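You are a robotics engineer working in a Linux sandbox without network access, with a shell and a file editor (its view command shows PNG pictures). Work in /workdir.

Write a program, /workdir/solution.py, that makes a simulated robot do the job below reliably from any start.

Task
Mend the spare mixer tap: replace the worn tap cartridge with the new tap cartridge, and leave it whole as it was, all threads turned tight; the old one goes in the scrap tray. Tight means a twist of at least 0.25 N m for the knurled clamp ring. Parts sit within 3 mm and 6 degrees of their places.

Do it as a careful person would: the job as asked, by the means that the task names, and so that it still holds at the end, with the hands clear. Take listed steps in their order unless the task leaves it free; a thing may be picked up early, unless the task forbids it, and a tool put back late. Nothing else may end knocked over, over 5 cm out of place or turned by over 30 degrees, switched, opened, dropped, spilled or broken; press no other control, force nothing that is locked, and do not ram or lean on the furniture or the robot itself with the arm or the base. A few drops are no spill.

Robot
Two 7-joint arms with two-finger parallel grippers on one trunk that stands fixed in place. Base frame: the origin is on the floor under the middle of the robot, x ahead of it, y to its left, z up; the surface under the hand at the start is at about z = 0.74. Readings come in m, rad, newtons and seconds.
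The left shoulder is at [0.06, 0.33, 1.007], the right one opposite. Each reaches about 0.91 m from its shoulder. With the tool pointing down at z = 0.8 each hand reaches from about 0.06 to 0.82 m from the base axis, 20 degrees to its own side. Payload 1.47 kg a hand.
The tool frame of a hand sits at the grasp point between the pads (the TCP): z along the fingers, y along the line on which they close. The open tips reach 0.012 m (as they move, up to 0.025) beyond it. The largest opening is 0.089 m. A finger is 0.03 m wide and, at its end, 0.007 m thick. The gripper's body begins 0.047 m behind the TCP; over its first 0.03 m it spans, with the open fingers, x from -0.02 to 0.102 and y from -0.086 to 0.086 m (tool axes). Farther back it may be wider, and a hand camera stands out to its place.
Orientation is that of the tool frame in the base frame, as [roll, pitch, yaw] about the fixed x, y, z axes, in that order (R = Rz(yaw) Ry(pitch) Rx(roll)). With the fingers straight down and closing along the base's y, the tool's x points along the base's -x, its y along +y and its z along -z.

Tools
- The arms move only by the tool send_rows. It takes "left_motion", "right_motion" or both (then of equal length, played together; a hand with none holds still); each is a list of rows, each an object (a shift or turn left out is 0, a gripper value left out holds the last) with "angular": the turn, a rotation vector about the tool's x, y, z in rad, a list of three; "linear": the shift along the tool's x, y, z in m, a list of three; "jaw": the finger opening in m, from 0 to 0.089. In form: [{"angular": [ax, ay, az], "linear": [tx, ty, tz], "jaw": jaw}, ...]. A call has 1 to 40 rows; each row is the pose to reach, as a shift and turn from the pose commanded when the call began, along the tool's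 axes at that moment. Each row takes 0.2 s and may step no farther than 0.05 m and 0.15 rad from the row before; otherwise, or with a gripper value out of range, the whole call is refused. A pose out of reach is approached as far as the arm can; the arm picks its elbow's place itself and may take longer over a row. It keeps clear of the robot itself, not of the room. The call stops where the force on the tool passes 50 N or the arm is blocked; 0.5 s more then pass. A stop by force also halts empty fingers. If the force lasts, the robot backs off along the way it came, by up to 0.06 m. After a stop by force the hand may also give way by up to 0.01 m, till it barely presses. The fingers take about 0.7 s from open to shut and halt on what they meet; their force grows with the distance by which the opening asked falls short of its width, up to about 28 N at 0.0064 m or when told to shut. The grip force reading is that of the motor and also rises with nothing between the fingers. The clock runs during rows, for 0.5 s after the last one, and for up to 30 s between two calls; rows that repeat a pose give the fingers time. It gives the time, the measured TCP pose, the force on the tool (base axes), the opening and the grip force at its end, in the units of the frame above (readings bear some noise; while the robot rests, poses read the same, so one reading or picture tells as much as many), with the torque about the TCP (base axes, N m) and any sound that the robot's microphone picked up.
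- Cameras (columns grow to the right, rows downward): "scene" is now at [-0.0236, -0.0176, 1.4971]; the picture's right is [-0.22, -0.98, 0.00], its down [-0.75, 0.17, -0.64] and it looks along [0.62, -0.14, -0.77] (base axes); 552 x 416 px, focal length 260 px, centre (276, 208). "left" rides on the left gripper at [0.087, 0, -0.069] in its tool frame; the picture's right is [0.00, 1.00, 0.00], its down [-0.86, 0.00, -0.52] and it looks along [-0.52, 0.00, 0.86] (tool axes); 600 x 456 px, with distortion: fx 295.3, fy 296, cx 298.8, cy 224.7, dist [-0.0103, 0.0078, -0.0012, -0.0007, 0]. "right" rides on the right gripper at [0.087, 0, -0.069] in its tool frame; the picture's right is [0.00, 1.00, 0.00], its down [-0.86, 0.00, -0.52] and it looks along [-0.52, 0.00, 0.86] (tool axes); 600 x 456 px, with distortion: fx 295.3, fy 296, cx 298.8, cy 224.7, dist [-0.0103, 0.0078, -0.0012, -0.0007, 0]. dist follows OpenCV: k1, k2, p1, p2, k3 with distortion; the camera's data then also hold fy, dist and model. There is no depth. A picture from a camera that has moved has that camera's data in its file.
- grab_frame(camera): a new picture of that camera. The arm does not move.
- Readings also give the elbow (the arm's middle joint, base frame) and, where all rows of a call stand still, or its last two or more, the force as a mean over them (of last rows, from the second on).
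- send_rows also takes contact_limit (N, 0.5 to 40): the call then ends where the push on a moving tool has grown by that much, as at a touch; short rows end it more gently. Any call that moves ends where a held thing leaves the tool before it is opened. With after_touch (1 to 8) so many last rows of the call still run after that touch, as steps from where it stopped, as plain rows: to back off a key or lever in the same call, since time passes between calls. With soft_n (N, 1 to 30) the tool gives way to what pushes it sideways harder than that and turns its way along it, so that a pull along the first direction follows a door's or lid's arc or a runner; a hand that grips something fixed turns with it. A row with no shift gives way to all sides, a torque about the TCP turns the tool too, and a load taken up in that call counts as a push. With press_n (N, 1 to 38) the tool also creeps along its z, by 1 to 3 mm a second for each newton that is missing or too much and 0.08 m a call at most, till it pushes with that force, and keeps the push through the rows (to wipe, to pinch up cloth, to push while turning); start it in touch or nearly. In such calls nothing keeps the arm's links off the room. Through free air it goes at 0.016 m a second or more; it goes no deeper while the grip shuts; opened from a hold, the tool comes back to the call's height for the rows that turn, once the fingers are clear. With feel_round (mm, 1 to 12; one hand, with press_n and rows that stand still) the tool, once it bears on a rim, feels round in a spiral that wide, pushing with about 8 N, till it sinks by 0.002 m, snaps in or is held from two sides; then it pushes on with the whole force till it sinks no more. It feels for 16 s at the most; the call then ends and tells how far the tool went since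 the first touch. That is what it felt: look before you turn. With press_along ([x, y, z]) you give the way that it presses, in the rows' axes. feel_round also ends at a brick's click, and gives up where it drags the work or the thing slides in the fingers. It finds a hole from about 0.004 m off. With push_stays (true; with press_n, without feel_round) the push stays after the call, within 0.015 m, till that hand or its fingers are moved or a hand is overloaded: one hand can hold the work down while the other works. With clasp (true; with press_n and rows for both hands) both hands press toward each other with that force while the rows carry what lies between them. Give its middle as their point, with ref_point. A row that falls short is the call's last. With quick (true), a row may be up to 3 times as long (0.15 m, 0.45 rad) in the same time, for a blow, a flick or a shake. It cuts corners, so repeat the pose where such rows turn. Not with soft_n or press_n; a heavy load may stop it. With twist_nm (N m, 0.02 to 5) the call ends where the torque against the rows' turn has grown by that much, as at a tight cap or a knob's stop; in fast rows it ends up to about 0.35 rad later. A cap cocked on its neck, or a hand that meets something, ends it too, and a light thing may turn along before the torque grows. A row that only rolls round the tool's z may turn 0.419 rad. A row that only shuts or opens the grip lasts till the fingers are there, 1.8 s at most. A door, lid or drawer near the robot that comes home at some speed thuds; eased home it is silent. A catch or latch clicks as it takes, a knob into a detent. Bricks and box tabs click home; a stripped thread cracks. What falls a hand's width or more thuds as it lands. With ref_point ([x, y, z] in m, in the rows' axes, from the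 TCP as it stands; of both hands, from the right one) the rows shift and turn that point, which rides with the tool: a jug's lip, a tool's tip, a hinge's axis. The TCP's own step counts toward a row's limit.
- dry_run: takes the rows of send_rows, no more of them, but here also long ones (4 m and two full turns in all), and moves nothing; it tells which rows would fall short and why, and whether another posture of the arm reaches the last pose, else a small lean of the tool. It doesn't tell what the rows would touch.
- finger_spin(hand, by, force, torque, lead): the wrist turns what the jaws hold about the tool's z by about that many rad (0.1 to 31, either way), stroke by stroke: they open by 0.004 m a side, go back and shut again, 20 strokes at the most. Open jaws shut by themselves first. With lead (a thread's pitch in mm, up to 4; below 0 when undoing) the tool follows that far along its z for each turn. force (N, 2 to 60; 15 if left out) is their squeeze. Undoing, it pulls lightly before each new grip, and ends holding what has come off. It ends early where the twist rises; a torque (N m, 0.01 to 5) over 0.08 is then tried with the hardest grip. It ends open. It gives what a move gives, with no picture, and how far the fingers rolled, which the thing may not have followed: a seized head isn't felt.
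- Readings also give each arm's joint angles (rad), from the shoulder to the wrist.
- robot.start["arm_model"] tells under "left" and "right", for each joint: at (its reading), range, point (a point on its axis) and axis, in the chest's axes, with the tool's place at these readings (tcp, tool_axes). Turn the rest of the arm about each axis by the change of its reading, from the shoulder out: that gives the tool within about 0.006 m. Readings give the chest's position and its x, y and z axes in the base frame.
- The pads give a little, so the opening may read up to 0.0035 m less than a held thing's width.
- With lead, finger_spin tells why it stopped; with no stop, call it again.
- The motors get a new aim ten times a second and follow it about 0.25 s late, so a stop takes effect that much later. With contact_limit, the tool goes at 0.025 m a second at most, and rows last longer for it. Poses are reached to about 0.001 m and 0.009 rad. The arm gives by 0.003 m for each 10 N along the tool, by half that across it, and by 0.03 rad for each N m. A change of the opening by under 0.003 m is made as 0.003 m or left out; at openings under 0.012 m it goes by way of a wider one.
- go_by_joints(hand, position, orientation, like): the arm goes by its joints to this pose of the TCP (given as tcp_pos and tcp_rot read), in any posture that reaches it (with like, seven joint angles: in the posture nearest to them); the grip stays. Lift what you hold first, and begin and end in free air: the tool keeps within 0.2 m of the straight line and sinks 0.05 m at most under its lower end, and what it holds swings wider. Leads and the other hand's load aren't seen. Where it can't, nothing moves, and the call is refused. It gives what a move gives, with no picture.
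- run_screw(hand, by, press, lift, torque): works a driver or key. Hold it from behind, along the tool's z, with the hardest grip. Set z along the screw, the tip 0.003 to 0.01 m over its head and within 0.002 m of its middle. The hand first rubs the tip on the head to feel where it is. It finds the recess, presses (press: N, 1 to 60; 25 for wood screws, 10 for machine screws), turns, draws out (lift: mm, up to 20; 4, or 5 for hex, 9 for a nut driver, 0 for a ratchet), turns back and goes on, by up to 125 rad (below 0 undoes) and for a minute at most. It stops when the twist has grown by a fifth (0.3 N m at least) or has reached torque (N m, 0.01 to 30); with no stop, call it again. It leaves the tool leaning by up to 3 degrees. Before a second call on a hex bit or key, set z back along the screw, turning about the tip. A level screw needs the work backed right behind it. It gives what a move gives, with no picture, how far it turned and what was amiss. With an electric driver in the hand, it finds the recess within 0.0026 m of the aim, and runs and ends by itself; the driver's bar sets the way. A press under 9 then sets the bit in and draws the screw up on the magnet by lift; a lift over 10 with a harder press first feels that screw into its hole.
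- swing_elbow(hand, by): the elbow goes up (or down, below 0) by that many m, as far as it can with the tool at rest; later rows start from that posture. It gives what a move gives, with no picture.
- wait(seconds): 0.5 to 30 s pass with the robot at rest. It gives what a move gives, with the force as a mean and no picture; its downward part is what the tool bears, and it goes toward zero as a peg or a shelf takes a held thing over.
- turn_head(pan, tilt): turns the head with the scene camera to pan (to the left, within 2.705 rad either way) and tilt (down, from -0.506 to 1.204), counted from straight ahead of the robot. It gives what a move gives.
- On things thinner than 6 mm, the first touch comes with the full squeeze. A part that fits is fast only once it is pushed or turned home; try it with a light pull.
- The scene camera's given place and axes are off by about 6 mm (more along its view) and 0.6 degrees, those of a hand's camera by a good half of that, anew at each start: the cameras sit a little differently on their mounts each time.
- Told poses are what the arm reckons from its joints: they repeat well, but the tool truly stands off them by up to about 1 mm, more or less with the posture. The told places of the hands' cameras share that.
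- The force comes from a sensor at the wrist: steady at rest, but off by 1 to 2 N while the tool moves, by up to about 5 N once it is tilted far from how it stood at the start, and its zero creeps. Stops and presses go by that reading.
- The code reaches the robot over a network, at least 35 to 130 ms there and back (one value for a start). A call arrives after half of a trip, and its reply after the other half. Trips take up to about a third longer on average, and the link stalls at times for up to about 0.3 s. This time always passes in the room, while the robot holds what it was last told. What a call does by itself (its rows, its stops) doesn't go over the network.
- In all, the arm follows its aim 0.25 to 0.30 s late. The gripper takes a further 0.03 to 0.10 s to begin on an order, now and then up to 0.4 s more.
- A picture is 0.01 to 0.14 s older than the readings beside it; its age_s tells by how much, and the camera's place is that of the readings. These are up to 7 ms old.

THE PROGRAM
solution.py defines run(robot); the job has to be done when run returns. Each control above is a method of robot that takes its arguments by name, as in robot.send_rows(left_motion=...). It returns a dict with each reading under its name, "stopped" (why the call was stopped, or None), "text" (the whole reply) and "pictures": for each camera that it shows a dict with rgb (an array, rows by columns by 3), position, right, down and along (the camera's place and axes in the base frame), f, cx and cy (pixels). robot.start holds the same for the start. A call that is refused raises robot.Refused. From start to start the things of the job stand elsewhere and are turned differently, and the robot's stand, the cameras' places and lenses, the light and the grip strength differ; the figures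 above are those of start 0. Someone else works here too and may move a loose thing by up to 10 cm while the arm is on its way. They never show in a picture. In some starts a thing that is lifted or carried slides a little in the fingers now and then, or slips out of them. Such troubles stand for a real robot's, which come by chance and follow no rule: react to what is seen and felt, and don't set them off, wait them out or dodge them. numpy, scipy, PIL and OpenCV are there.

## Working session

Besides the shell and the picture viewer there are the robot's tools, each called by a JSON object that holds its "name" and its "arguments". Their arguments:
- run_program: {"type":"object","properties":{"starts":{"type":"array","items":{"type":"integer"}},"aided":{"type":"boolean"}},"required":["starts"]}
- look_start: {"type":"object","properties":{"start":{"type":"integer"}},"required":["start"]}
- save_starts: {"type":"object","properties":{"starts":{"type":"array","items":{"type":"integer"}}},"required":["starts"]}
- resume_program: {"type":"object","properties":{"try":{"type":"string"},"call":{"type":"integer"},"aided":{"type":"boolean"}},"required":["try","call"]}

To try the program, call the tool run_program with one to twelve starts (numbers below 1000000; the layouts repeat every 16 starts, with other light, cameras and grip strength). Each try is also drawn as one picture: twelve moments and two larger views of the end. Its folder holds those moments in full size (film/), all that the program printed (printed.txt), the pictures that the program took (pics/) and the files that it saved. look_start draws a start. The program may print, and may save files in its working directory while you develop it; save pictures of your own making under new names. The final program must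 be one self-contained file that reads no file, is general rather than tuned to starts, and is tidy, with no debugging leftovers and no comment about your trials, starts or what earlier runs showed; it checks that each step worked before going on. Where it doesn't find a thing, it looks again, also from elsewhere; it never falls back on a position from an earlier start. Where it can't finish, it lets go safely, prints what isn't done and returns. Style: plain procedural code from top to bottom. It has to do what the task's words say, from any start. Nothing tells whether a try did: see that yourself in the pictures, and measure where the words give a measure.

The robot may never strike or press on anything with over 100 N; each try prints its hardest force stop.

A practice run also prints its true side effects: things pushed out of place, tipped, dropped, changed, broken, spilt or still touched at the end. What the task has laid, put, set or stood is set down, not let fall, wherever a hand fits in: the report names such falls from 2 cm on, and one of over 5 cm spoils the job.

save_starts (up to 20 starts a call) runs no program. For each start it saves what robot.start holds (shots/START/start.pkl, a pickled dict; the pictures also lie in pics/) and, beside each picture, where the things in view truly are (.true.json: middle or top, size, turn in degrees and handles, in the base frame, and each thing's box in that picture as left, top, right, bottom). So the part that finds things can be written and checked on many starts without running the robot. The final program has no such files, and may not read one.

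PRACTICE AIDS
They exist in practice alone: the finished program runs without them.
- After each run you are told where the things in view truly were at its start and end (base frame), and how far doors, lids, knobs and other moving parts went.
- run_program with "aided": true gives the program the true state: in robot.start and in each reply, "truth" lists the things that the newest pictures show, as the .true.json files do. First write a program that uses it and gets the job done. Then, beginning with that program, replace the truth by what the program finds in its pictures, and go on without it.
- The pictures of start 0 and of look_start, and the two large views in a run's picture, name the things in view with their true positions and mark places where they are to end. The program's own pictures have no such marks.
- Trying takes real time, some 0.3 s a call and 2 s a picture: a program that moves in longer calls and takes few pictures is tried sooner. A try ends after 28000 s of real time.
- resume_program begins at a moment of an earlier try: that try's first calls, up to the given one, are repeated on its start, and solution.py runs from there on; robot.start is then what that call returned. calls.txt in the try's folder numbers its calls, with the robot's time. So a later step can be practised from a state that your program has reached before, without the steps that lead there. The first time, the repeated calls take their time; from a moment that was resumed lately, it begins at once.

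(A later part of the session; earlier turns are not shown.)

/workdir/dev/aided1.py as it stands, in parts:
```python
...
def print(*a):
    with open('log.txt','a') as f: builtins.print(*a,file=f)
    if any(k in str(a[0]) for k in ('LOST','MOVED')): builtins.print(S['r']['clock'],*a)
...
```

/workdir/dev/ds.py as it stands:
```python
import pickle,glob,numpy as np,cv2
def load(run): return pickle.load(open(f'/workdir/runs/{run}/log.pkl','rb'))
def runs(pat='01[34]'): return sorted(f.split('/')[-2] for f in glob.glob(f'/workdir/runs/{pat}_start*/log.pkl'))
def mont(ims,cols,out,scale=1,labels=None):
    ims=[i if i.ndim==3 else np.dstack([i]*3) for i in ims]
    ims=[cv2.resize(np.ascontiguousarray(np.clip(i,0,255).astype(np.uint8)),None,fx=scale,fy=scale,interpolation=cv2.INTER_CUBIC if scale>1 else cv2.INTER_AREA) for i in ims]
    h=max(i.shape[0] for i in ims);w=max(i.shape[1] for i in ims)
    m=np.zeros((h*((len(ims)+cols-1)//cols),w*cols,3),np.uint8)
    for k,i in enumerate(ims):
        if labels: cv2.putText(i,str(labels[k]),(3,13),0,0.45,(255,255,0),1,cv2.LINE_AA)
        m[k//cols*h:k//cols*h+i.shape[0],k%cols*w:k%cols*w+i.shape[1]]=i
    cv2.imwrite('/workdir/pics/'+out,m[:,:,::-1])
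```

View /workdir/pics/a.png

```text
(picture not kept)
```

View /workdir/pics/b.png

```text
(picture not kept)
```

```bash
cd /workdir/dev; cat > vis0.py <<'E'
import numpy as np,cv2
from scipy.spatial.transform import Rotation
from scipy.optimize import least_squares
TABLE=0.74
def view(pic,mount=np.zeros(6)):
    K=np.array([[pic['f'],0,pic['cx']],[0,pic.get('fy',pic['f']),pic['cy']],[0,0,1.]])
    rgb=cv2.undistort(pic['rgb'],K,np.array(pic.get('dist',np.zeros(5)),float))
    v={'rgb':rgb,'K':K,'told':(np.array(pic['position'],float),np.array([pic['right'],pic['down'],pic['along']],float))}
    place(v,mount); return v
def place(v,mount):
    p,R=v['told']; v['eye']=p+R.T@mount[:3]; v['R']=Rotation.from_rotvec(mount[3:]).as_matrix().T@R
def project(v,P):
    q=(P-v['eye'])@(v['K']@v['R']).T
    return q[...,:2]/np.maximum(q[...,2:],1e-3)
def sample(img,uv):
    uv=np.asarray(uv,np.float32); s=uv.shape[:-1]
    f=uv.reshape(-1,2); n=len(f); w=1024; f=np.vstack([f,np.zeros((-n%w,2),np.float32)]).reshape(-1,w,2)
    o=cv2.remap(img,f,None,cv2.INTER_LINEAR)
    return o.reshape(-1,*img.shape[2:])[:n].reshape(*s,*img.shape[2:])
def ortho(v,c,half,z,res):
    g=np.arange(-half,half+res/2,res); X,Y=np.meshgrid(c[0]-g,c[1]-g,indexing='ij')
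    return sample(v['rgb'],project(v,np.dstack([X,Y,np.full_like(X,z)])))
def things(l): return {t['name']:t for t in l['truth']}
def axis(t):
    c=np.array(t['centre'][:2]); a=np.radians(t['yaw'])
    if 'cartridge' in t['name']: c=c-0.0016*np.array([np.sin(a),-np.cos(a)])
    if 'handle' in t['name']: c=c-0.030*np.array([np.cos(a),np.sin(a)])
    return c
E
python3 -c "
from ds import *
from vis0 import *
L=load('014_start8'); c=axis(things(L[3])['tap cover']); print(c)
ims=[]
for z in (0.744,0.762):
  for l in L[3:6]:
    o=ortho(view(l['pic']),c,0.1,z,0.0004).copy()
    for k in range(0,501,50): o[k,::4]=255; o[::4,k]=255
    ims.append(o)
mont(ims,3,'a.png',1.2)
"; cd ..; python3 - <<'E'
import json,pickle,numpy as np
for s in range(16):
    th={}
    for c in ['scene','right','left']:
        for t in json.load(open(f'shots/{s}/pics/000_{c}.true.json'))['things']: th[t['name']]=t
    g=lambda n:(th[n]['centre'][:2],th[n]['yaw']) if n in th else None
    print(s,'tap',g('tap cover')[0],'cart',g('new tap cartridge'),'tray',g('scrap tray'),[ (n,g(n)) for n in th if 'leaf' in n or 'sheet' in n][:1])
d=pickle.load(open('shots/0/start.pkl','rb'));print(d['arm_model']['right'])
E
```

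```text
[ 0.6  -0.08]
0 tap [0.65, -0.03] cart ([0.48, 0.002], 27.0) tray ([0.545, -0.205], -90.0) []
1 tap [0.7, 0.12] cart ([0.582, 0.121], -150.0) tray None []
2 tap [0.65, 0.12] cart ([0.467, 0.174], 94.0) tray ([0.555, 0.075], 8.0) []
3 tap [0.6, 0.07] cart ([0.371, 0.125], 147.0) tray ([0.495, -0.105], -90.0) []
4 tap [0.6, -0.08] cart ([0.372, 0.021], -44.0) tray ([0.496, -0.042], -54.0) []
5 tap [0.65, -0.03] cart ([0.664, 0.103], -103.0) tray ([0.537, 0.01], 139.0) []
6 tap [0.6, 0.07] cart ([0.415, -0.058], 104.0) tray ([0.495, -0.105], -90.0) []
7 tap [0.65, -0.03] cart ([0.739, -0.109], -97.0) tray ([0.483, 0.037], 73.0) []
8 tap [0.6, -0.08] cart ([0.402, 0.035], -103.0) tray ([0.467, -0.068], -53.0) []
9 tap [0.6, 0.07] cart ([0.614, -0.083], -5.0) tray ([0.495, -0.105], -90.0) []
10 tap [0.6, -0.08] cart ([0.595, 0.105], 148.0) tray ([0.495, -0.255], -90.0) []
11 tap [0.6, 0.02] cart ([0.697, -0.133], 28.0) tray ([0.443, 0.081], 113.0) []
12 tap [0.6, -0.08] cart ([0.442, 0.051], -90.0) tray ([0.495, -0.255], -90.0) []
13 tap [0.6, -0.03] cart ([0.636, -0.154], 93.0) tray ([0.479, -0.041], -14.0) []
14 tap [0.6, -0.08] cart ([0.594, 0.1], 45.0) tray ([0.495, -0.255], -90.0) []
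15 tap [0.65, -0.03] cart ([0.605, 0.104], 54.0) tray ([0.545, -0.205], -90.0) []
{'at': [1.34809, -0.65729, -0.74962, 2.08776, -0.42953, 1.56783, -2.42845], 'range': [[-3.05433, 3.05433], [-2.02458, 2.05949], [-3.05433, 3.05433], [-0.05236, 3.15905], [-3.05433, 3.05433], [-1.65806, 3.10669], [-3.05433, 3.05433]], 'point': [[0.06, -0.33, 0.0], [0.06, -0.33, 0.0], [0.0204, -0.5046, 0.232], [0.0621, -0.4828, 0.2554], [0.3421, -0.2828, 0.3251], [0.3421, -0.2828, 0.3251], [0.3996, -0.233, 0.2281]], 'axis': [[0.0, 0.0, 1.0], [-0.9753, 0.2209, 0.0], [-0.135, -0.5958, 0.7917], [-0.5947, 0.6878, 0.4163], [0.7557, 0.6549, -0.0025], [-0.6549, 0.7557, -0.0002], [0.0005, 0.0001, -1.0]], 'slides': [False, False, False, False, False, False, False], 'tcp': [0.3997, -0.233, 0.0783], 'tool_axes': [[-1.0, -0.001, -0.0005], [-0.001, 1.0, 0.0001], [0.0005, 0.0001, -1.0]]}
```

View /workdir/pics/a.png

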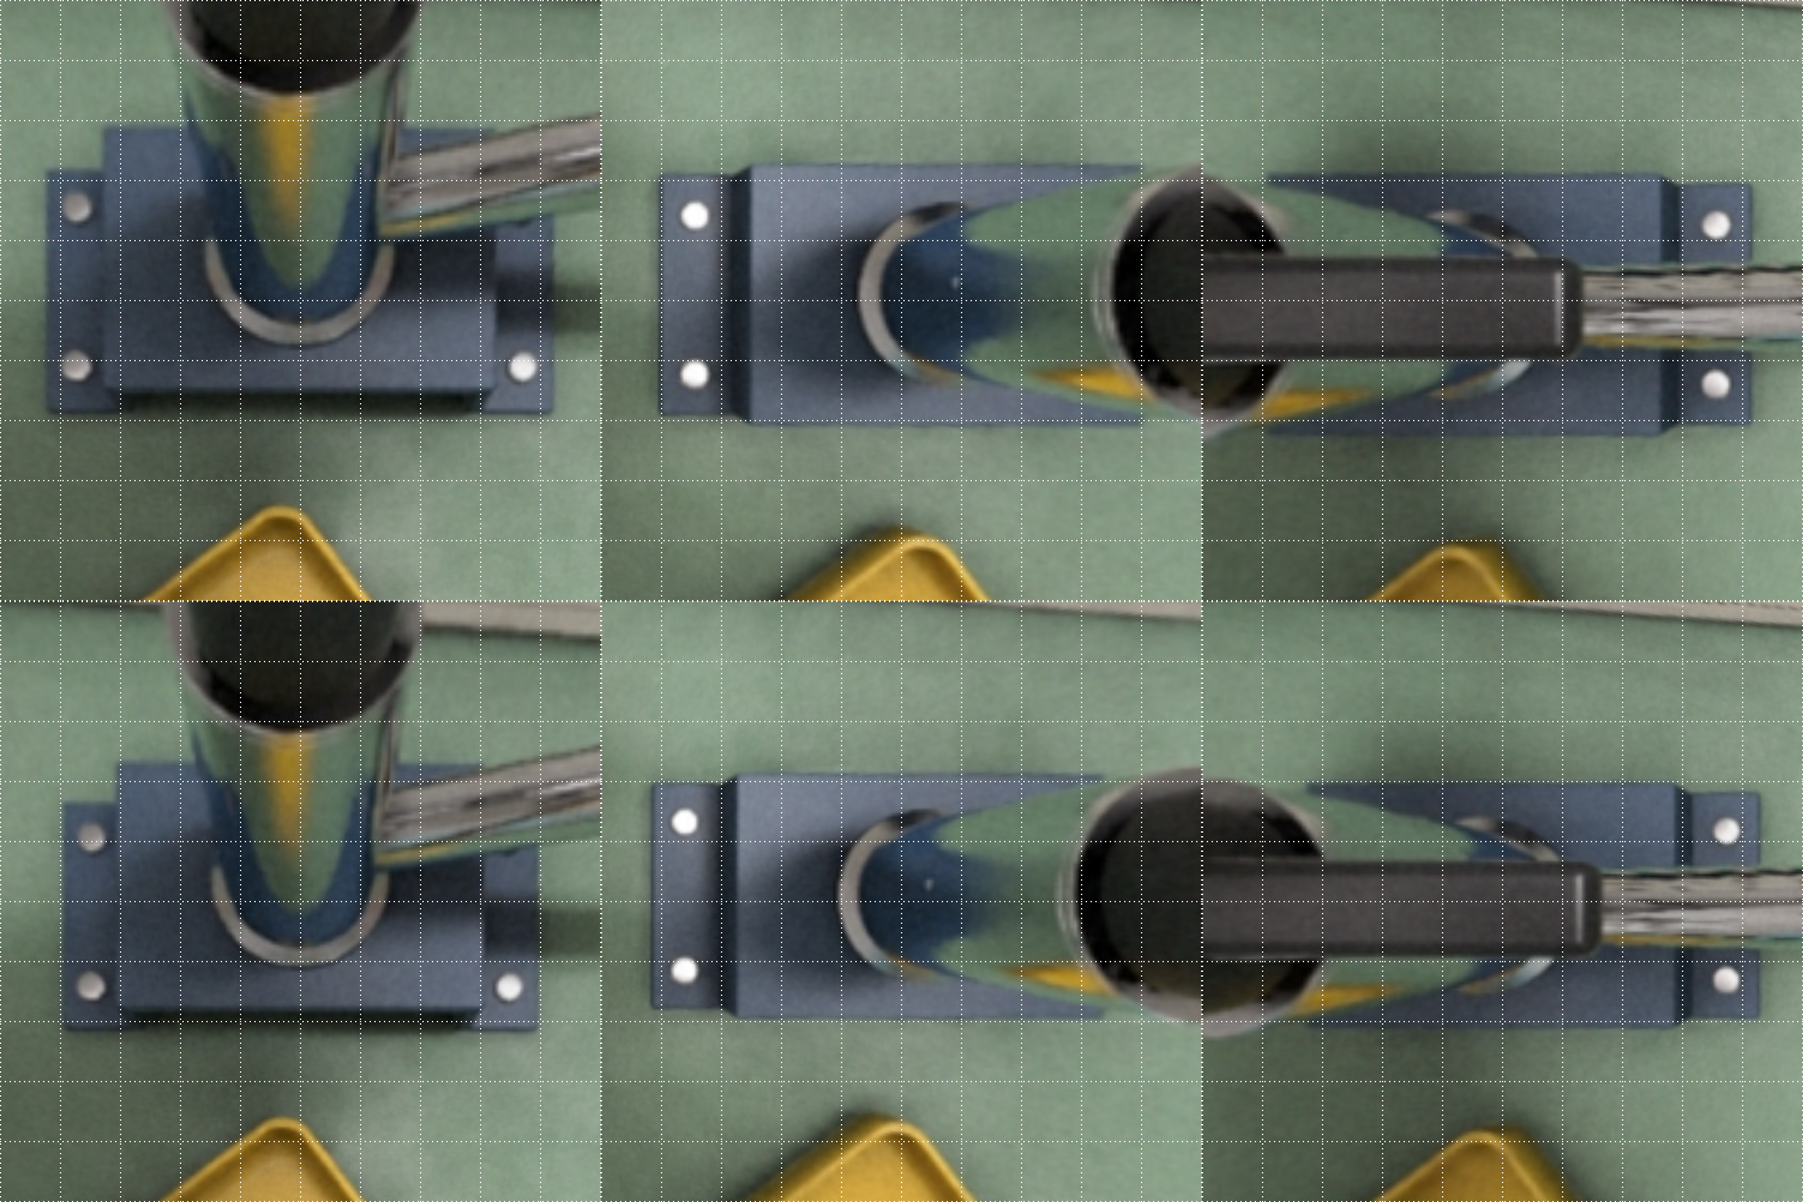

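```bash
cd /workdir/dev; cat > vis1.py <<'E'
import numpy as np,cv2
from scipy.spatial.transform import Rotation
from scipy.optimize import least_squares
from vis0 import things,axis,sample,project,place,ortho
TABLE=0.74
def drum(r,z0,z1,bore=0,x=0,y=0): return ('drum',np.array([x,y,r,bore,z0,z1])/1000)
def box(x0,x1,y0,y1,z0,z1): return ('box',np.array([x0,y0,z0,x1,y1,z1])/1000)
SHAPES={
 'washer':[drum(14.25,0,5,9.5)],
 'ring':[drum(13.5,0,6,9.5)],
 'nut':[drum(20.5,0,21,17),drum(20.5,21,24,9.5)],
 'cover':[drum(24,0,35,21.5),drum(24,35,38,9.5)],
 'handle':[drum(20,0,24),box(18,80,-7,7,18,25)],
 'cartridge':[drum(12.5,0,36),drum(8.5,36,55),box(-5,5,-5,5,55,74),box(12,16,-2,2,14,26)],
 'tap':[box(-60,60,-40,40,19,22),box(-84,-60,-40,40,0,3),box(60,84,-40,40,0,3),drum(29,22,25),drum(24,25,134),drum(20,134,158),box(18,80,-7,7,152,159)]+[drum(4.7,3,5,0,x,y) for x in(-74,74) for y in (-26.5,26.5)],
}
def view(pic,mount=np.zeros(6)):
    K=np.array([[pic['f'],0,pic['cx']],[0,pic.get('fy',pic['f']),pic['cy']],[0,0,1.]])
    rgb=cv2.undistort(pic['rgb'],K,np.array(pic.get('dist',np.zeros(5)),float))
    log=np.log(cv2.GaussianBlur(rgb.astype(np.float32),(0,0),0.9)+12)
    v={'rgb':rgb,'K':K,'log':log,'told':(np.array(pic['position'],float),np.array([pic['right'],pic['down'],pic['along']],float))}
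    mix=log-0.6*log.mean(2,keepdims=True)
    v['gx']=cv2.Sobel(mix,-1,1,0)/8; v['gy']=cv2.Sobel(mix,-1,0,1)/8
    place(v,mount); return v
def frame(pose): return Rotation.from_euler('ZX',pose[3:5]).as_matrix()
def inside(shape,P,margin=-0.0003):
    hit=np.zeros(P.shape[:-1],bool)
    for kind,a in shape:
        if kind=='box': hit|=((P>a[:3]-margin)&(P<a[3:]+margin)).all(-1)
        else:
            r=np.hypot(P[...,0]-a[0],P[...,1]-a[1])
            hit|=(r<a[2]+margin)&((r>a[3]-margin)|(a[3]==0))&(P[...,2]>a[4]-margin)&(P[...,2]<a[5]+margin)
    return hit
def lines(shape,eye,step=0.002,ref=None):
    P,T,I=[],[],[]
    def seg(a,b,n,i):
        P.append(a+(np.arange(n)[:,None]+0.5)/n*(b-a)); T.append(np.tile((b-a)/np.linalg.norm(b-a),(n,1))); I.append(np.full(n,i))
    for i,((kind,a),(_,a0)) in enumerate(zip(shape,ref or shape)):
        if kind=='box':
            for k in range(3):
                for u in (0,3):
                    for w in (0,3):
                        s=a[:3].copy(); s[(k+1)%3]=a[(k+1)%3+u]; s[(k+2)%3]=a[(k+2)%3+w]; e=s.copy(); e[k]=a[3+k]
                        seg(s,e,int((a0[3+k]-a0[k])/step)+1,i)
        else:
            for r,r0 in zip(a[2:4],a0[2:4]):
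                if r0==0: continue
                t=np.linspace(0,2*np.pi,int(2*np.pi*r0/step),endpoint=False)
                for z in a[4:6]:
                    P.append(np.c_[a[0]+r*np.cos(t),a[1]+r*np.sin(t),np.full_like(t,z)]); T.append(np.c_[-np.sin(t),np.cos(t),0*t]); I.append(np.full(len(t),i))
            d=eye[:2]-a[:2]
            for s in (-1,1):
                t=np.arctan2(d[1],d[0])+s*np.arccos(min(1,a[2]/np.linalg.norm(d)))
                q=a[:2]+a[2]*np.array([np.cos(t),np.sin(t)]); seg(np.r_[q,a[4]],np.r_[q,a[5]],int((a0[5]-a0[4])/step)+1,i)
    return np.vstack(P),np.vstack(T),np.concatenate(I)
def visible(shape,P,eye):
    d=eye-P; d/=np.linalg.norm(d,axis=1,keepdims=True)
    s=np.r_[0.0008:0.02:0.001,0.02:0.16:0.004]
    return ~inside(shape,P[:,None]+s[:,None]*d[:,None]).any(1)
def normals(v,W,TW):
    uv=project(v,W); t=project(v,W+0.001*TW)-uv; L=np.linalg.norm(t,axis=-1,keepdims=True)+1e-9; t=t/L
    return uv,np.stack([-t[...,1],t[...,0]],-1)
def match(v,shape,pose,reach):
    R=frame(pose); eye=R.T@(v['eye']-pose[:3])
    P,T,I=lines(shape,eye); keep=visible(shape,P,eye)
    uv,n=normals(v,P@R.T+pose[:3],T@R.T)
    keep&=(uv>8).all(1)&(uv<np.array(v['rgb'].shape[1::-1])-8).all(1)
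    off=np.arange(-2*reach-1,2*reach+1.01,0.25)
    at=uv[:,None]+off[:,None]*n[:,None]
    gx,gy=sample(v['gx'],at),sample(v['gy'],at)
    across=np.linalg.norm(gx*n[:,None,:1]+gy*n[:,None,1:],axis=-1); along=np.linalg.norm(gx*n[:,None,1:]-gy*n[:,None,:1],axis=-1)
    g=across.copy(); g=cv2.GaussianBlur(g,(7,1),1.5)
    peak=np.zeros(g.shape,bool); peak[:,1:-1]=(g[:,1:-1]>=g[:,:-2])&(g[:,1:-1]>g[:,2:])
    e=np.maximum(g-along,0); strength=e/(e+0.02)
    sc=peak*strength*np.exp(-0.5*(off/reach)**2)
    k=sc.argmax(1); i=np.arange(len(k))
    w=strength[i,k]*(sc[i,k]>0.02)
    return {'keep':keep,'P':P,'n':n,'to':at[i,k],'w':w,'eye':eye,'I':I,'off':off[k],'sc':sc[i,k],'uv':uv}
def resid(v,m,pose,P=None):
    P=m['P'] if P is None else P; k=m['keep']
    return ((project(v,P[k]@frame(pose).T+pose[:3])-m['to'][k])*m['n'][k]).sum(1)
def refine(views,shape,pose,free,mount=None,reaches=(4,3,2,1.5,1)):
    pose=np.array(pose,float); cal=mount is not None; mount=np.array(mount if cal else [],float)
    for reach in reaches:
        ms=[match(v,shape,pose,reach) for v in views]
        w=np.concatenate([m['w'][m['keep']] for m in ms])
        def f(x):
            q=pose.copy(); q[free]=x[:len(free)]
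            if cal:
                for v in views: place(v,x[len(free):])
            return np.r_[np.concatenate([resid(v,m,q) for v,m in zip(views,ms)])*w, x[len(free):]/np.repeat([0.003,0.005],3)*2 if cal else []]
        x=least_squares(f,np.r_[pose[free],mount],loss='cauchy',f_scale=0.3*reach,x_scale='jac').x; f(x)
        pose[free]=x[:len(free)]; mount=x[len(free):]
    return pose,np.mean(np.concatenate([m['sc'][m['keep']] for m in ms])),mount
def draw(v,shape,pose,half=50,scale=4):
    m=match(v,shape,pose,1); uv=m['uv'][m['keep']]; c=np.round((uv.max(0)+uv.min(0))/2).astype(int)
    im=cv2.warpAffine(v['rgb'],np.array([[-scale,0,(c[0]+half)*scale],[0,-scale,(c[1]+half)*scale]],float),(2*half*scale,2*half*scale),flags=cv2.INTER_CUBIC)
    im=(255*(im/255.)**0.7).astype(np.uint8)
    for p,s in zip(uv,m['sc'][m['keep']]): cv2.circle(im,tuple(np.round((c+half-p)*scale).astype(int).tolist()),1,(0,255,255) if s>0.25 else (255,0,255),-1)
    return im
E
cat > t1.py <<'E'
from ds import *
from vis1 import *
import time
ims=[];M={}
for run in runs():
    L=load(run); T=[l for l in L if l['tag']=='tap']+[l for l in L if l['tag']=='over tap handle']
    c=axis(things(T[0])['tap cover']); t0=time.time()
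    V=[view(l['pic']) for l in T]
    pose,sc,mount=refine(V,SHAPES['tap'],[c[0]+0.002,c[1]-0.002,TABLE,-np.pi/2,0],[0,1,3],np.zeros(6),reaches=(6,5,4,3,2,1.5,1))
    print(run,T[0]['hand'],np.round((pose[:2]-c)*1000,2),round(np.degrees(pose[3]),2),round(sc,2),np.round(mount[:3]*1000,1),np.round(np.degrees(mount[3:]),2),round(time.time()-t0,1))
    M[run]=mount
    if run=='014_start8': ims=[draw(v,SHAPES['tap'],pose,150,3) for v in V]
mont(ims,2,'a.png'); pickle.dump(M,open('mounts.pkl','wb'))
E
python3 t1.py
```

```text
013_start0 right [0.39 1.01] -90.43 0.49 [-0.2  1.9  2.4] [0.73 0.16 0.33] 1.3
013_start1 left [ 0.37 -0.54] -89.99 0.45 [-1.1  1.1 -5.8] [ 0.09  0.09 -0.19] 1.2
013_start2 left [1.   1.62] -89.23 0.41 [-3.9 -1.2  4.7] [-0.09  0.17 -0.64] 1.6
013_start3 left [-0.52 -0.42] -90.04 0.49 [-1.6 -0.  11.4] [ 0.91  0.14 -0.28] 1.2
013_start4 right [ 1.25 -0.53] -90.4 0.43 [-2.7 -1.2  1. ] [ 0.5  -0.27  0.51] 1.2
013_start6 left [0.01 0.6 ] -89.74 0.47 [0.6 1.6 0.6] [ 0.44  0.25 -0.2 ] 1.1
014_start10 right [0.54 1.07] -90.16 0.49 [-0.1  0.6 -1.3] [ 0.5   0.08 -0.01] 1.2
014_start12 right [ 1.53 -1.39] -89.65 0.48 [-1.6 -1.2  2.9] [ 0.35  0.19 -0.86] 1.1
014_start14 right [0.14 0.62] -89.51 0.44 [-1.3 -1.   4. ] [ 0.27 -0.02 -0.11] 1.2
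014_start15 right [-0.38 -0.57] -90.25 0.49 [ 1.9 -1.   3.3] [0.4  0.13 0.18] 1.2
014_start16 right [-0.55  1.15] -89.82 0.47 [ 0.4  1.3 -3.5] [ 0.75  0.33 -0.  ] 1.1
014_start17 left [-0.28  1.02] -89.8 0.48 [-0.6 -0.2 -1.7] [0.36 0.05 0.01] 1.2
014_start18 left [0.09 0.26] -90.02 0.46 [-1.5  0.9  4.1] [0.8  0.11 0.01] 1.2
014_start19 left [-0.08  0.18] -90.01 0.49 [0.8 1.7 0.3] [0.62 0.01 0.21] 1.1
014_start20 right [0.74 0.03] -90.04 0.48 [-3.2 -2.2  1.2] [ 0.45 -0.04  0.  ] 1.1
014_start22 left [-0.72 -1.35] -89.78 0.48 [-2.   1.8  1.4] [ 0.49  0.09 -0.27] 1.2
014_start24 right [1.15 0.1 ] -90.33 0.5 [-0.1  1.3  6.5] [0.51 0.31 0.27] 1.1
014_start8 right [ 0.29 -1.41] -90.27 0.47 [-0.8 -2.   2.6] [ 0.55 -0.14  0.12] 1.2
```

View /workdir/pics/a.png

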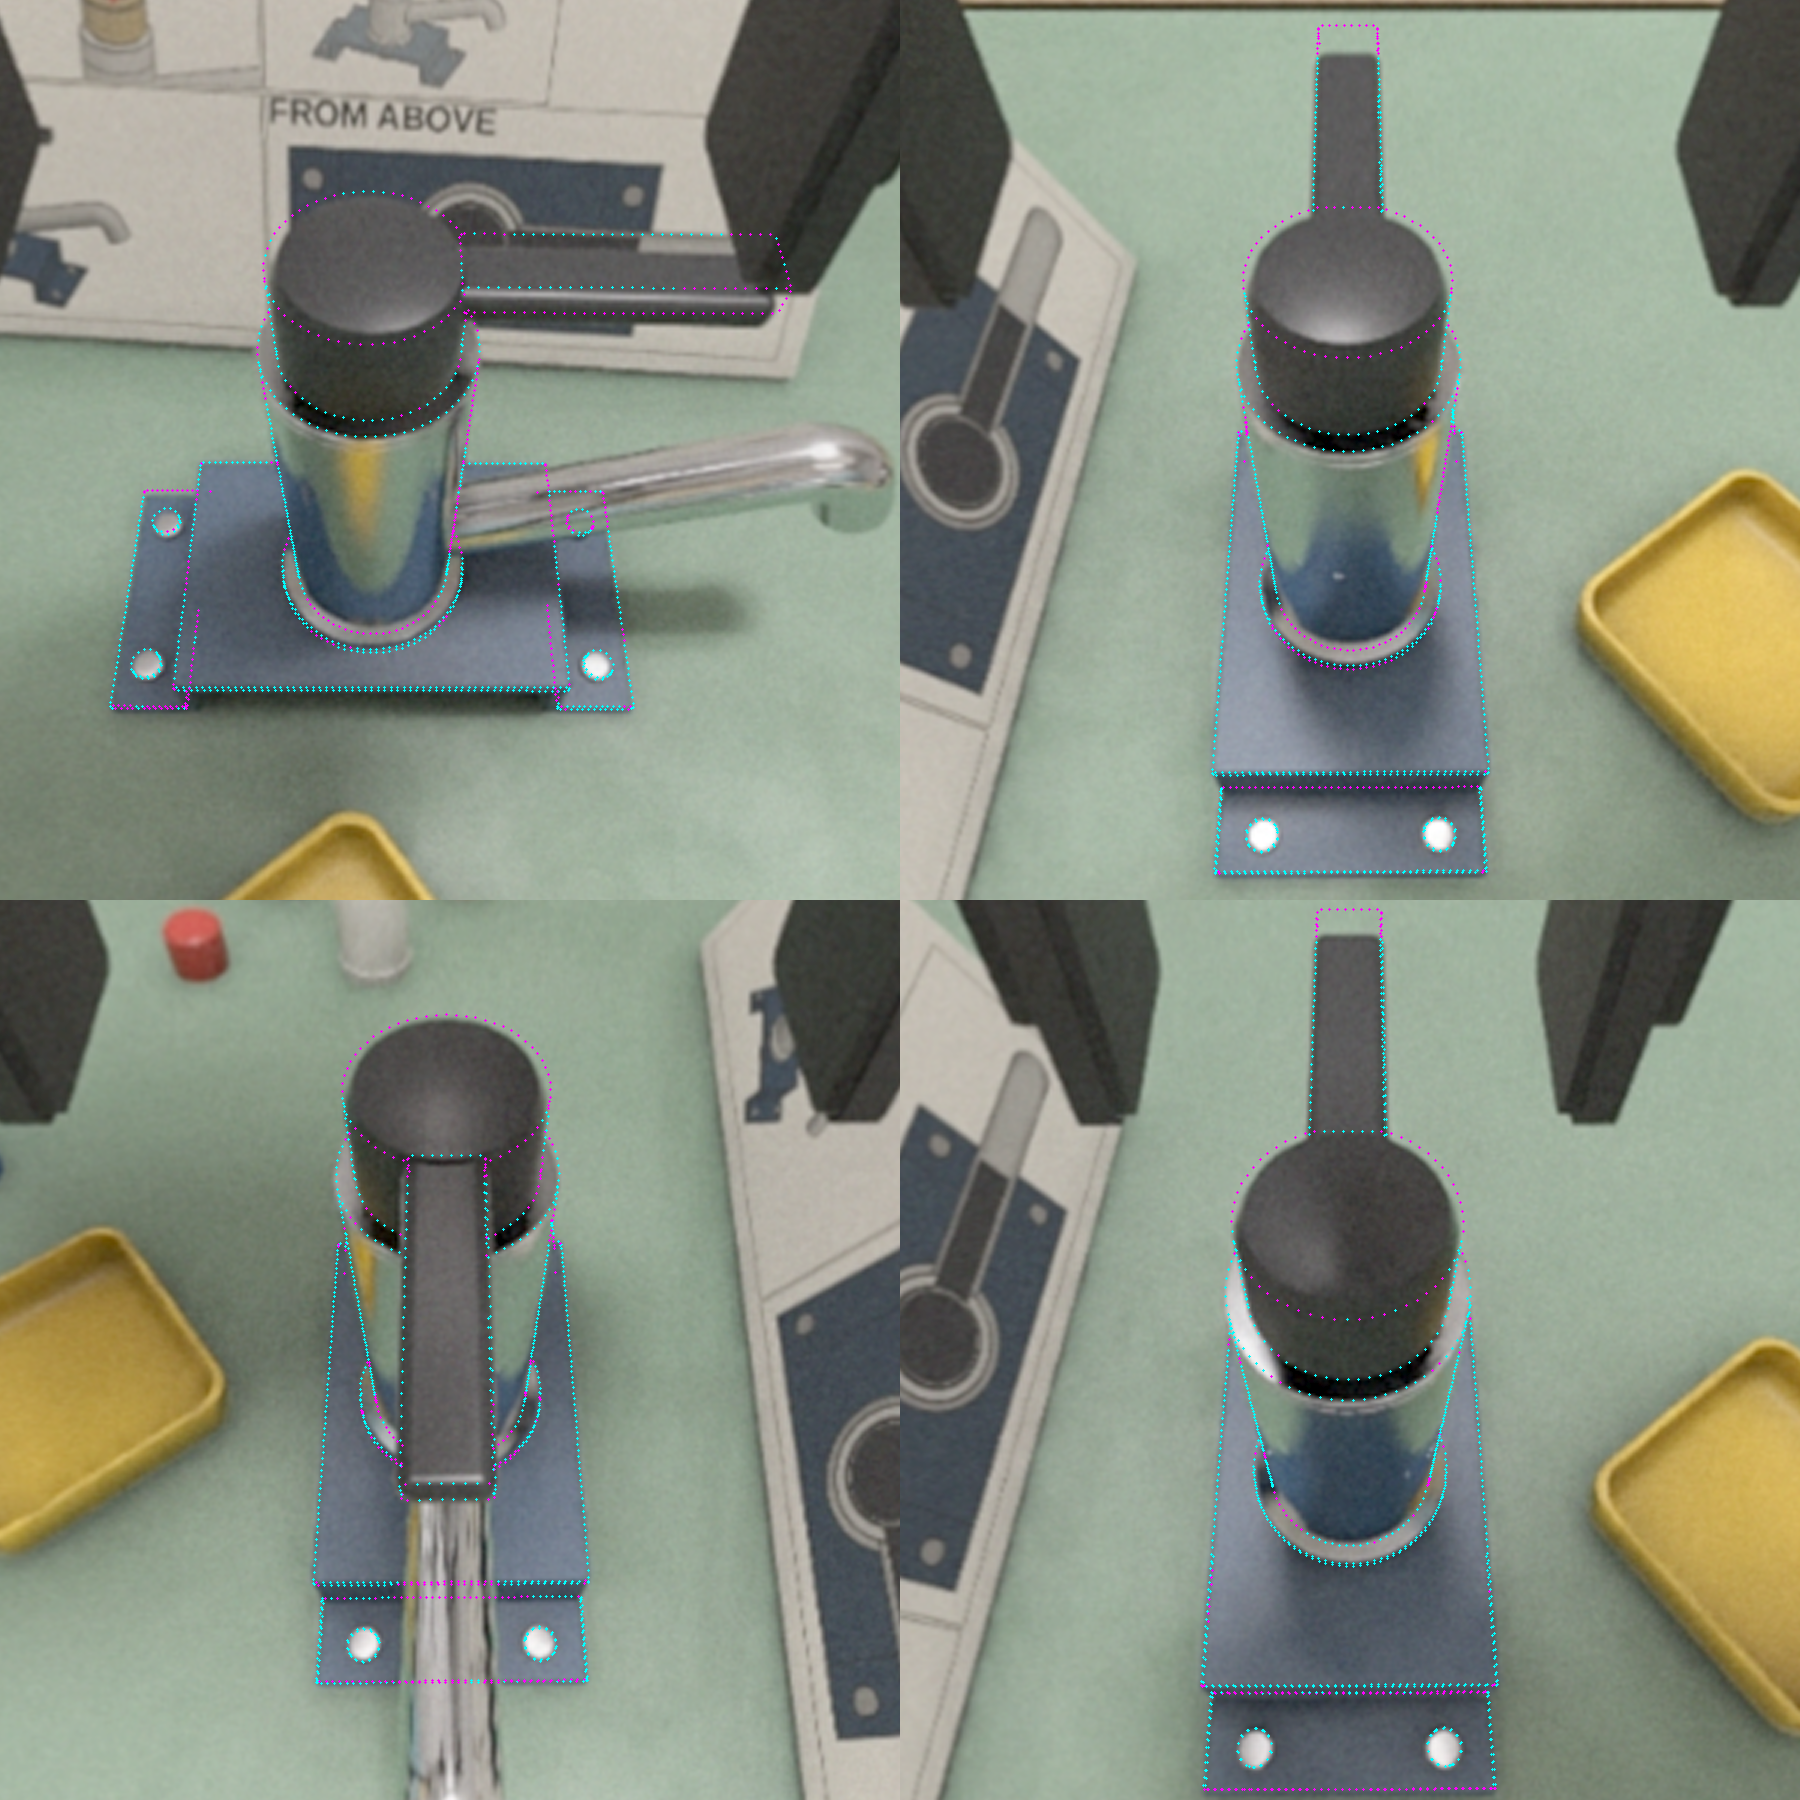

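```bash
cd /workdir/dev; python3 - <<'E'
s=open('vis1.py').read()
s=s.replace("def drum(r,z0,z1,bore=0,x=0,y=0): return ('drum',np.array([x,y,r,bore,z0,z1])/1000)","def drum(r,z0,z1,bore=0,x=0,y=0,taper=0): return ('drum',np.array([x,y,r,bore,z0,z1,taper])/1000)")
s=s.replace("hit|=(r<a[2]+margin)&","hit|=(r<a[2]+margin-a[6]*(P[...,2]-a[4])/(a[5]-a[4]))&")
s=s.replace("""            for r,r0 in zip(a[2:4],a0[2:4]):
                if r0==0: continue
                t=np.linspace(0,2*np.pi,int(2*np.pi*r0/step),endpoint=False)
                for z in a[4:6]:
                    P.append""","""            for r,r0,z in ((a[2],a0[2],a[4]),(a[2]-a[6],a0[2],a[5]),(a[3],a0[3],a[4]),(a[3],a0[3],a[5])):
                if r0==0: continue
                t=np.linspace(0,2*np.pi,int(2*np.pi*r0/step),endpoint=False)
                if 1:
                    P.append""")
s=s.replace("q=a[:2]+a[2]*np.array([np.cos(t),np.sin(t)]); seg(np.r_[q,a[4]],np.r_[q,a[5]],","u=np.array([np.cos(t),np.sin(t)]); seg(np.r_[a[:2]+a[2]*u,a[4]],np.r_[a[:2]+(a[2]-a[6])*u,a[5]],")
open('vis1.py','w').write(s)
E
cat > t2.py <<'E'
from ds import *
from vis1 import *
from scipy.sparse import lil_matrix
D=dict(bx=59,by=40,bz0=19,bz1=22,fx=84.5,fz=2,fr=29,frz=25,br=22.5,cr=24,hz=158,tp=1.4,lx=76,ly=6.6,lz0=150,lz1=157,rr=4.5,rz=4,rx=74,ry=26.5)
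def tap(d):
    return [box(-d['bx'],d['bx'],-d['by'],d['by'],d['bz0'],d['bz1']),box(-d['fx'],-56,-d['by'],d['by'],0,d['fz']),box(56,d['fx'],-d['by'],d['by'],0,d['fz']),drum(d['fr'],d['bz1'],d['frz']),drum(d['br'],d['frz'],95),drum(d['cr'],95,133.5),drum(20,134,d['hz'],taper=d['tp']),box(18,d['lx'],-d['ly'],d['ly'],d['lz0'],d['lz1'])]+[drum(d['rr'],d['fz'],d['rz'],0,x*d['rx'],y*d['ry']) for x in(-1,1) for y in (-1,1)]
R=[];X=[]
for run in runs():
    L=load(run); T=[l for l in L if l['tag']=='tap']+[l for l in L if l['tag']=='over tap handle']
    c=axis(things(T[0])['tap cover']); V=[view(l['pic']) for l in T]
    pose,sc,mount=refine(V,tap(D),[c[0],c[1],TABLE,-np.pi/2,0],[0,1,3],np.zeros(6),reaches=(6,5,4,3,2))
    R.append((run,V,c)); X.append(np.r_[pose[[0,1,3]],mount])
X=np.array(X); K=list(D); nd=len(K); d0=np.array([D[k] for k in K],float)
for reach in (2,2,1.5,1.5,1,1):
    sh0=tap(D); MS=[]
    for (run,V,c),x in zip(R,X):
        for v in V: place(v,x[3:])
        MS.append([match(v,sh0,np.array([x[0],x[1],TABLE,x[2],0]),reach) for v in V])
    def part(i,d,x):
        sh=tap(dict(zip(K,d))); o=[]
        for v,m in zip(R[i][1],MS[i]):
            place(v,x[3:]); o.append(resid(v,m,np.array([x[0],x[1],TABLE,x[2],0]),lines(sh,m['eye'],ref=sh0)[0])*m['w'][m['keep']])
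        return np.concatenate(o)
    d=np.array([D[k] for k in K],float); n=nd+9*len(R); H=np.zeros((n,n)); g=np.zeros(n)
    for i in range(len(R)):
        z=np.r_[d,X[i]]; r=part(i,d,X[i]); J=[]
        for j in range(len(z)):
            e=1e-2 if j<nd else 1e-5; q=z.copy(); q[j]+=e; J.append((part(i,q[:nd],q[nd:])-r)/e)
        J=np.array(J).T; w=1/(1+(r/(0.4*reach))**2); ix=np.r_[:nd,nd+9*i:nd+9*i+9]
        H[np.ix_(ix,ix)]+=J.T@(J*w[:,None]); g[ix]+=J.T@(r*w)
        pr=(2/np.repeat([0.003,0.005],3))**2; H[ix[-6:],ix[-6:]]+=pr; g[ix[-6:]]+=pr*X[i,3:]
    H[range(nd),range(nd)]+=5
    s=-np.linalg.solve(H,g); D=dict(zip(K,d+s[:nd])); X+=s[nd:].reshape(-1,9)
    print({k:round(float(v),1) for k,v in D.items()})
for (run,V,c),x in zip(R,X): print(run,np.round((x[:2]-c)*1000,2),round(np.degrees(x[2]),2),np.round(x[3:6]*1000,1),np.round(np.degrees(x[6:]),2))
print(np.round(X[:,3:6].mean(0)*1000,2),np.round(np.degrees(X[:,6:].mean(0)),2),np.round(X[:,3:6].std(0)*1000,2),np.round(np.degrees(X[:,6:].std(0)),2))
pickle.dump({r[0]:x[3:] for r,x in zip(R,X)},open('mounts.pkl','wb'))
x=X[-1]; mont([draw(v,tap(D),np.array([x[0],x[1],TABLE,x[2],0]),140,3) for v in R[-1][1]],2,'a.png')
E
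time python3 t2.py
```

```text
{'bx': 60.1, 'by': 40.5, 'bz0': 21.0, 'bz1': 21.8, 'fx': 85.0, 'fz': 1.3, 'fr': 28.5, 'frz': 26.3, 'br': 22.8, 'cr': 24.2, 'hz': 158.0, 'tp': 1.5, 'lx': 76.8, 'ly': 6.8, 'lz0': 149.2, 'lz1': 157.1, 'rr': 4.5, 'rz': 3.1, 'rx': 73.9, 'ry': 26.4}
{'bx': 60.2, 'by': 40.6, 'bz0': 21.9, 'bz1': 22.3, 'fx': 85.0, 'fz': 1.6, 'fr': 28.4, 'frz': 27.4, 'br': 22.9, 'cr': 24.2, 'hz': 157.9, 'tp': 1.5, 'lx': 77.3, 'ly': 6.8, 'lz0': 149.0, 'lz1': 157.1, 'rr': 4.6, 'rz': 3.3, 'rx': 73.8, 'ry': 26.3}
{'bx': 60.2, 'by': 40.6, 'bz0': 22.2, 'bz1': 22.5, 'fx': 85.1, 'fz': 1.7, 'fr': 28.3, 'frz': 27.9, 'br': 23.0, 'cr': 24.3, 'hz': 158.0, 'tp': 1.6, 'lx': 77.5, 'ly': 7.0, 'lz0': 149.0, 'lz1': 157.2, 'rr': 4.6, 'rz': 3.5, 'rx': 73.7, 'ry': 26.3}
{'bx': 60.2, 'by': 40.6, 'bz0': 22.4, 'bz1': 22.7, 'fx': 85.1, 'fz': 1.6, 'fr': 28.3, 'frz': 28.3, 'br': 23.1, 'cr': 24.3, 'hz': 158.0, 'tp': 1.6, 'lx': 77.6, 'ly': 7.1, 'lz0': 149.1, 'lz1': 157.4, 'rr': 4.6, 'rz': 3.7, 'rx': 73.6, 'ry': 26.3}
{'bx': 60.2, 'by': 40.6, 'bz0': 22.5, 'bz1': 22.8, 'fx': 85.1, 'fz': 1.4, 'fr': 28.3, 'frz': 28.5, 'br': 23.1, 'cr': 24.3, 'hz': 158.0, 'tp': 1.6, 'lx': 77.7, 'ly': 7.3, 'lz0': 149.3, 'lz1': 157.7, 'rr': 4.5, 'rz': 3.8, 'rx': 73.6, 'ry': 26.3}
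{'bx': 60.2, 'by': 40.6, 'bz0': 22.6, 'bz1': 22.8, 'fx': 85.1, 'fz': 1.2, 'fr': 28.3, 'frz': 28.8, 'br': 23.1, 'cr': 24.3, 'hz': 158.0, 'tp': 1.6, 'lx': 77.8, 'ly': 7.3, 'lz0': 149.4, 'lz1': 157.8, 'rr': 4.5, 'rz': 3.9, 'rx': 73.6, 'ry': 26.3}
013_start0 [0.39 1.11] -90.29 [-0.8 -0.2  1.1] [0.2  0.27 0.26]
013_start1 [ 0.41 -0.4 ] -90.14 [-1.2 -0.4 -6.8] [-0.33  0.09 -0.03]
013_start2 [1.07 1.78] -89.8 [-3.   0.1  3.7] [ 0.08 -0.04 -0.22]
013_start3 [-0.4  -0.76] -90.18 [-1.7 -1.6 10. ] [ 0.45  0.09 -0.09]
013_start4 [ 1.29 -0.26] -90.08 [-3.6 -3.2 -0.5] [-0.06 -0.07  0.25]
013_start6 [-0.02  0.59] -89.89 [ 1.2 -0.2 -0.4] [-0.02  0.08 -0.06]
014_start10 [0.6  1.22] -89.97 [-0.2 -1.3 -2.8] [-0.01  0.12 -0.16]
014_start12 [ 1.67 -1.24] -89.89 [-1.1 -3.4  1.5] [-0.24  0.04 -0.65]
014_start14 [0.13 0.92] -89.64 [-1.4 -3.   2.5] [-0.27  0.01 -0.06]
014_start15 [-0.33 -0.4 ] -90.21 [ 2.1 -3.3  1.4] [-0.22  0.1   0.14]
014_start16 [-0.46  1.33] -89.96 [ 1.  -1.2 -5.1] [0.1  0.21 0.1 ]
014_start17 [-0.27  1.25] -89.71 [-1.  -1.3 -2.5] [ 0.07  0.16 -0.05]
014_start18 [0.09 0.19] -89.89 [-1.9 -0.9  3. ] [ 0.33  0.17 -0.05]
014_start19 [-0.05  0.1 ] -90.11 [ 1.  -0.2 -0.8] [ 0.16 -0.05  0.29]
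014_start20 [0.77 0.12] -90.0 [-3.6 -4.2 -0.2] [-0.08  0.01 -0.01]
014_start22 [-0.75 -1.43] -89.84 [-2.2  0.1  0.3] [ 0.05  0.1  -0.22]
014_start24 [1.16 0.26] -90.21 [-0.3 -0.6  4.9] [0.   0.33 0.2 ]
014_start8 [ 0.27 -1.16] -90.24 [-1.1 -4.3  1.3] [-0.05 -0.08  0.09]
[-0.99 -1.62  0.59] [ 0.01  0.09 -0.02] [1.56 1.48 3.67] [0.2  0.11 0.22]
real	0m56.381s
user	1m18.089s
sys	0m1.254s
```

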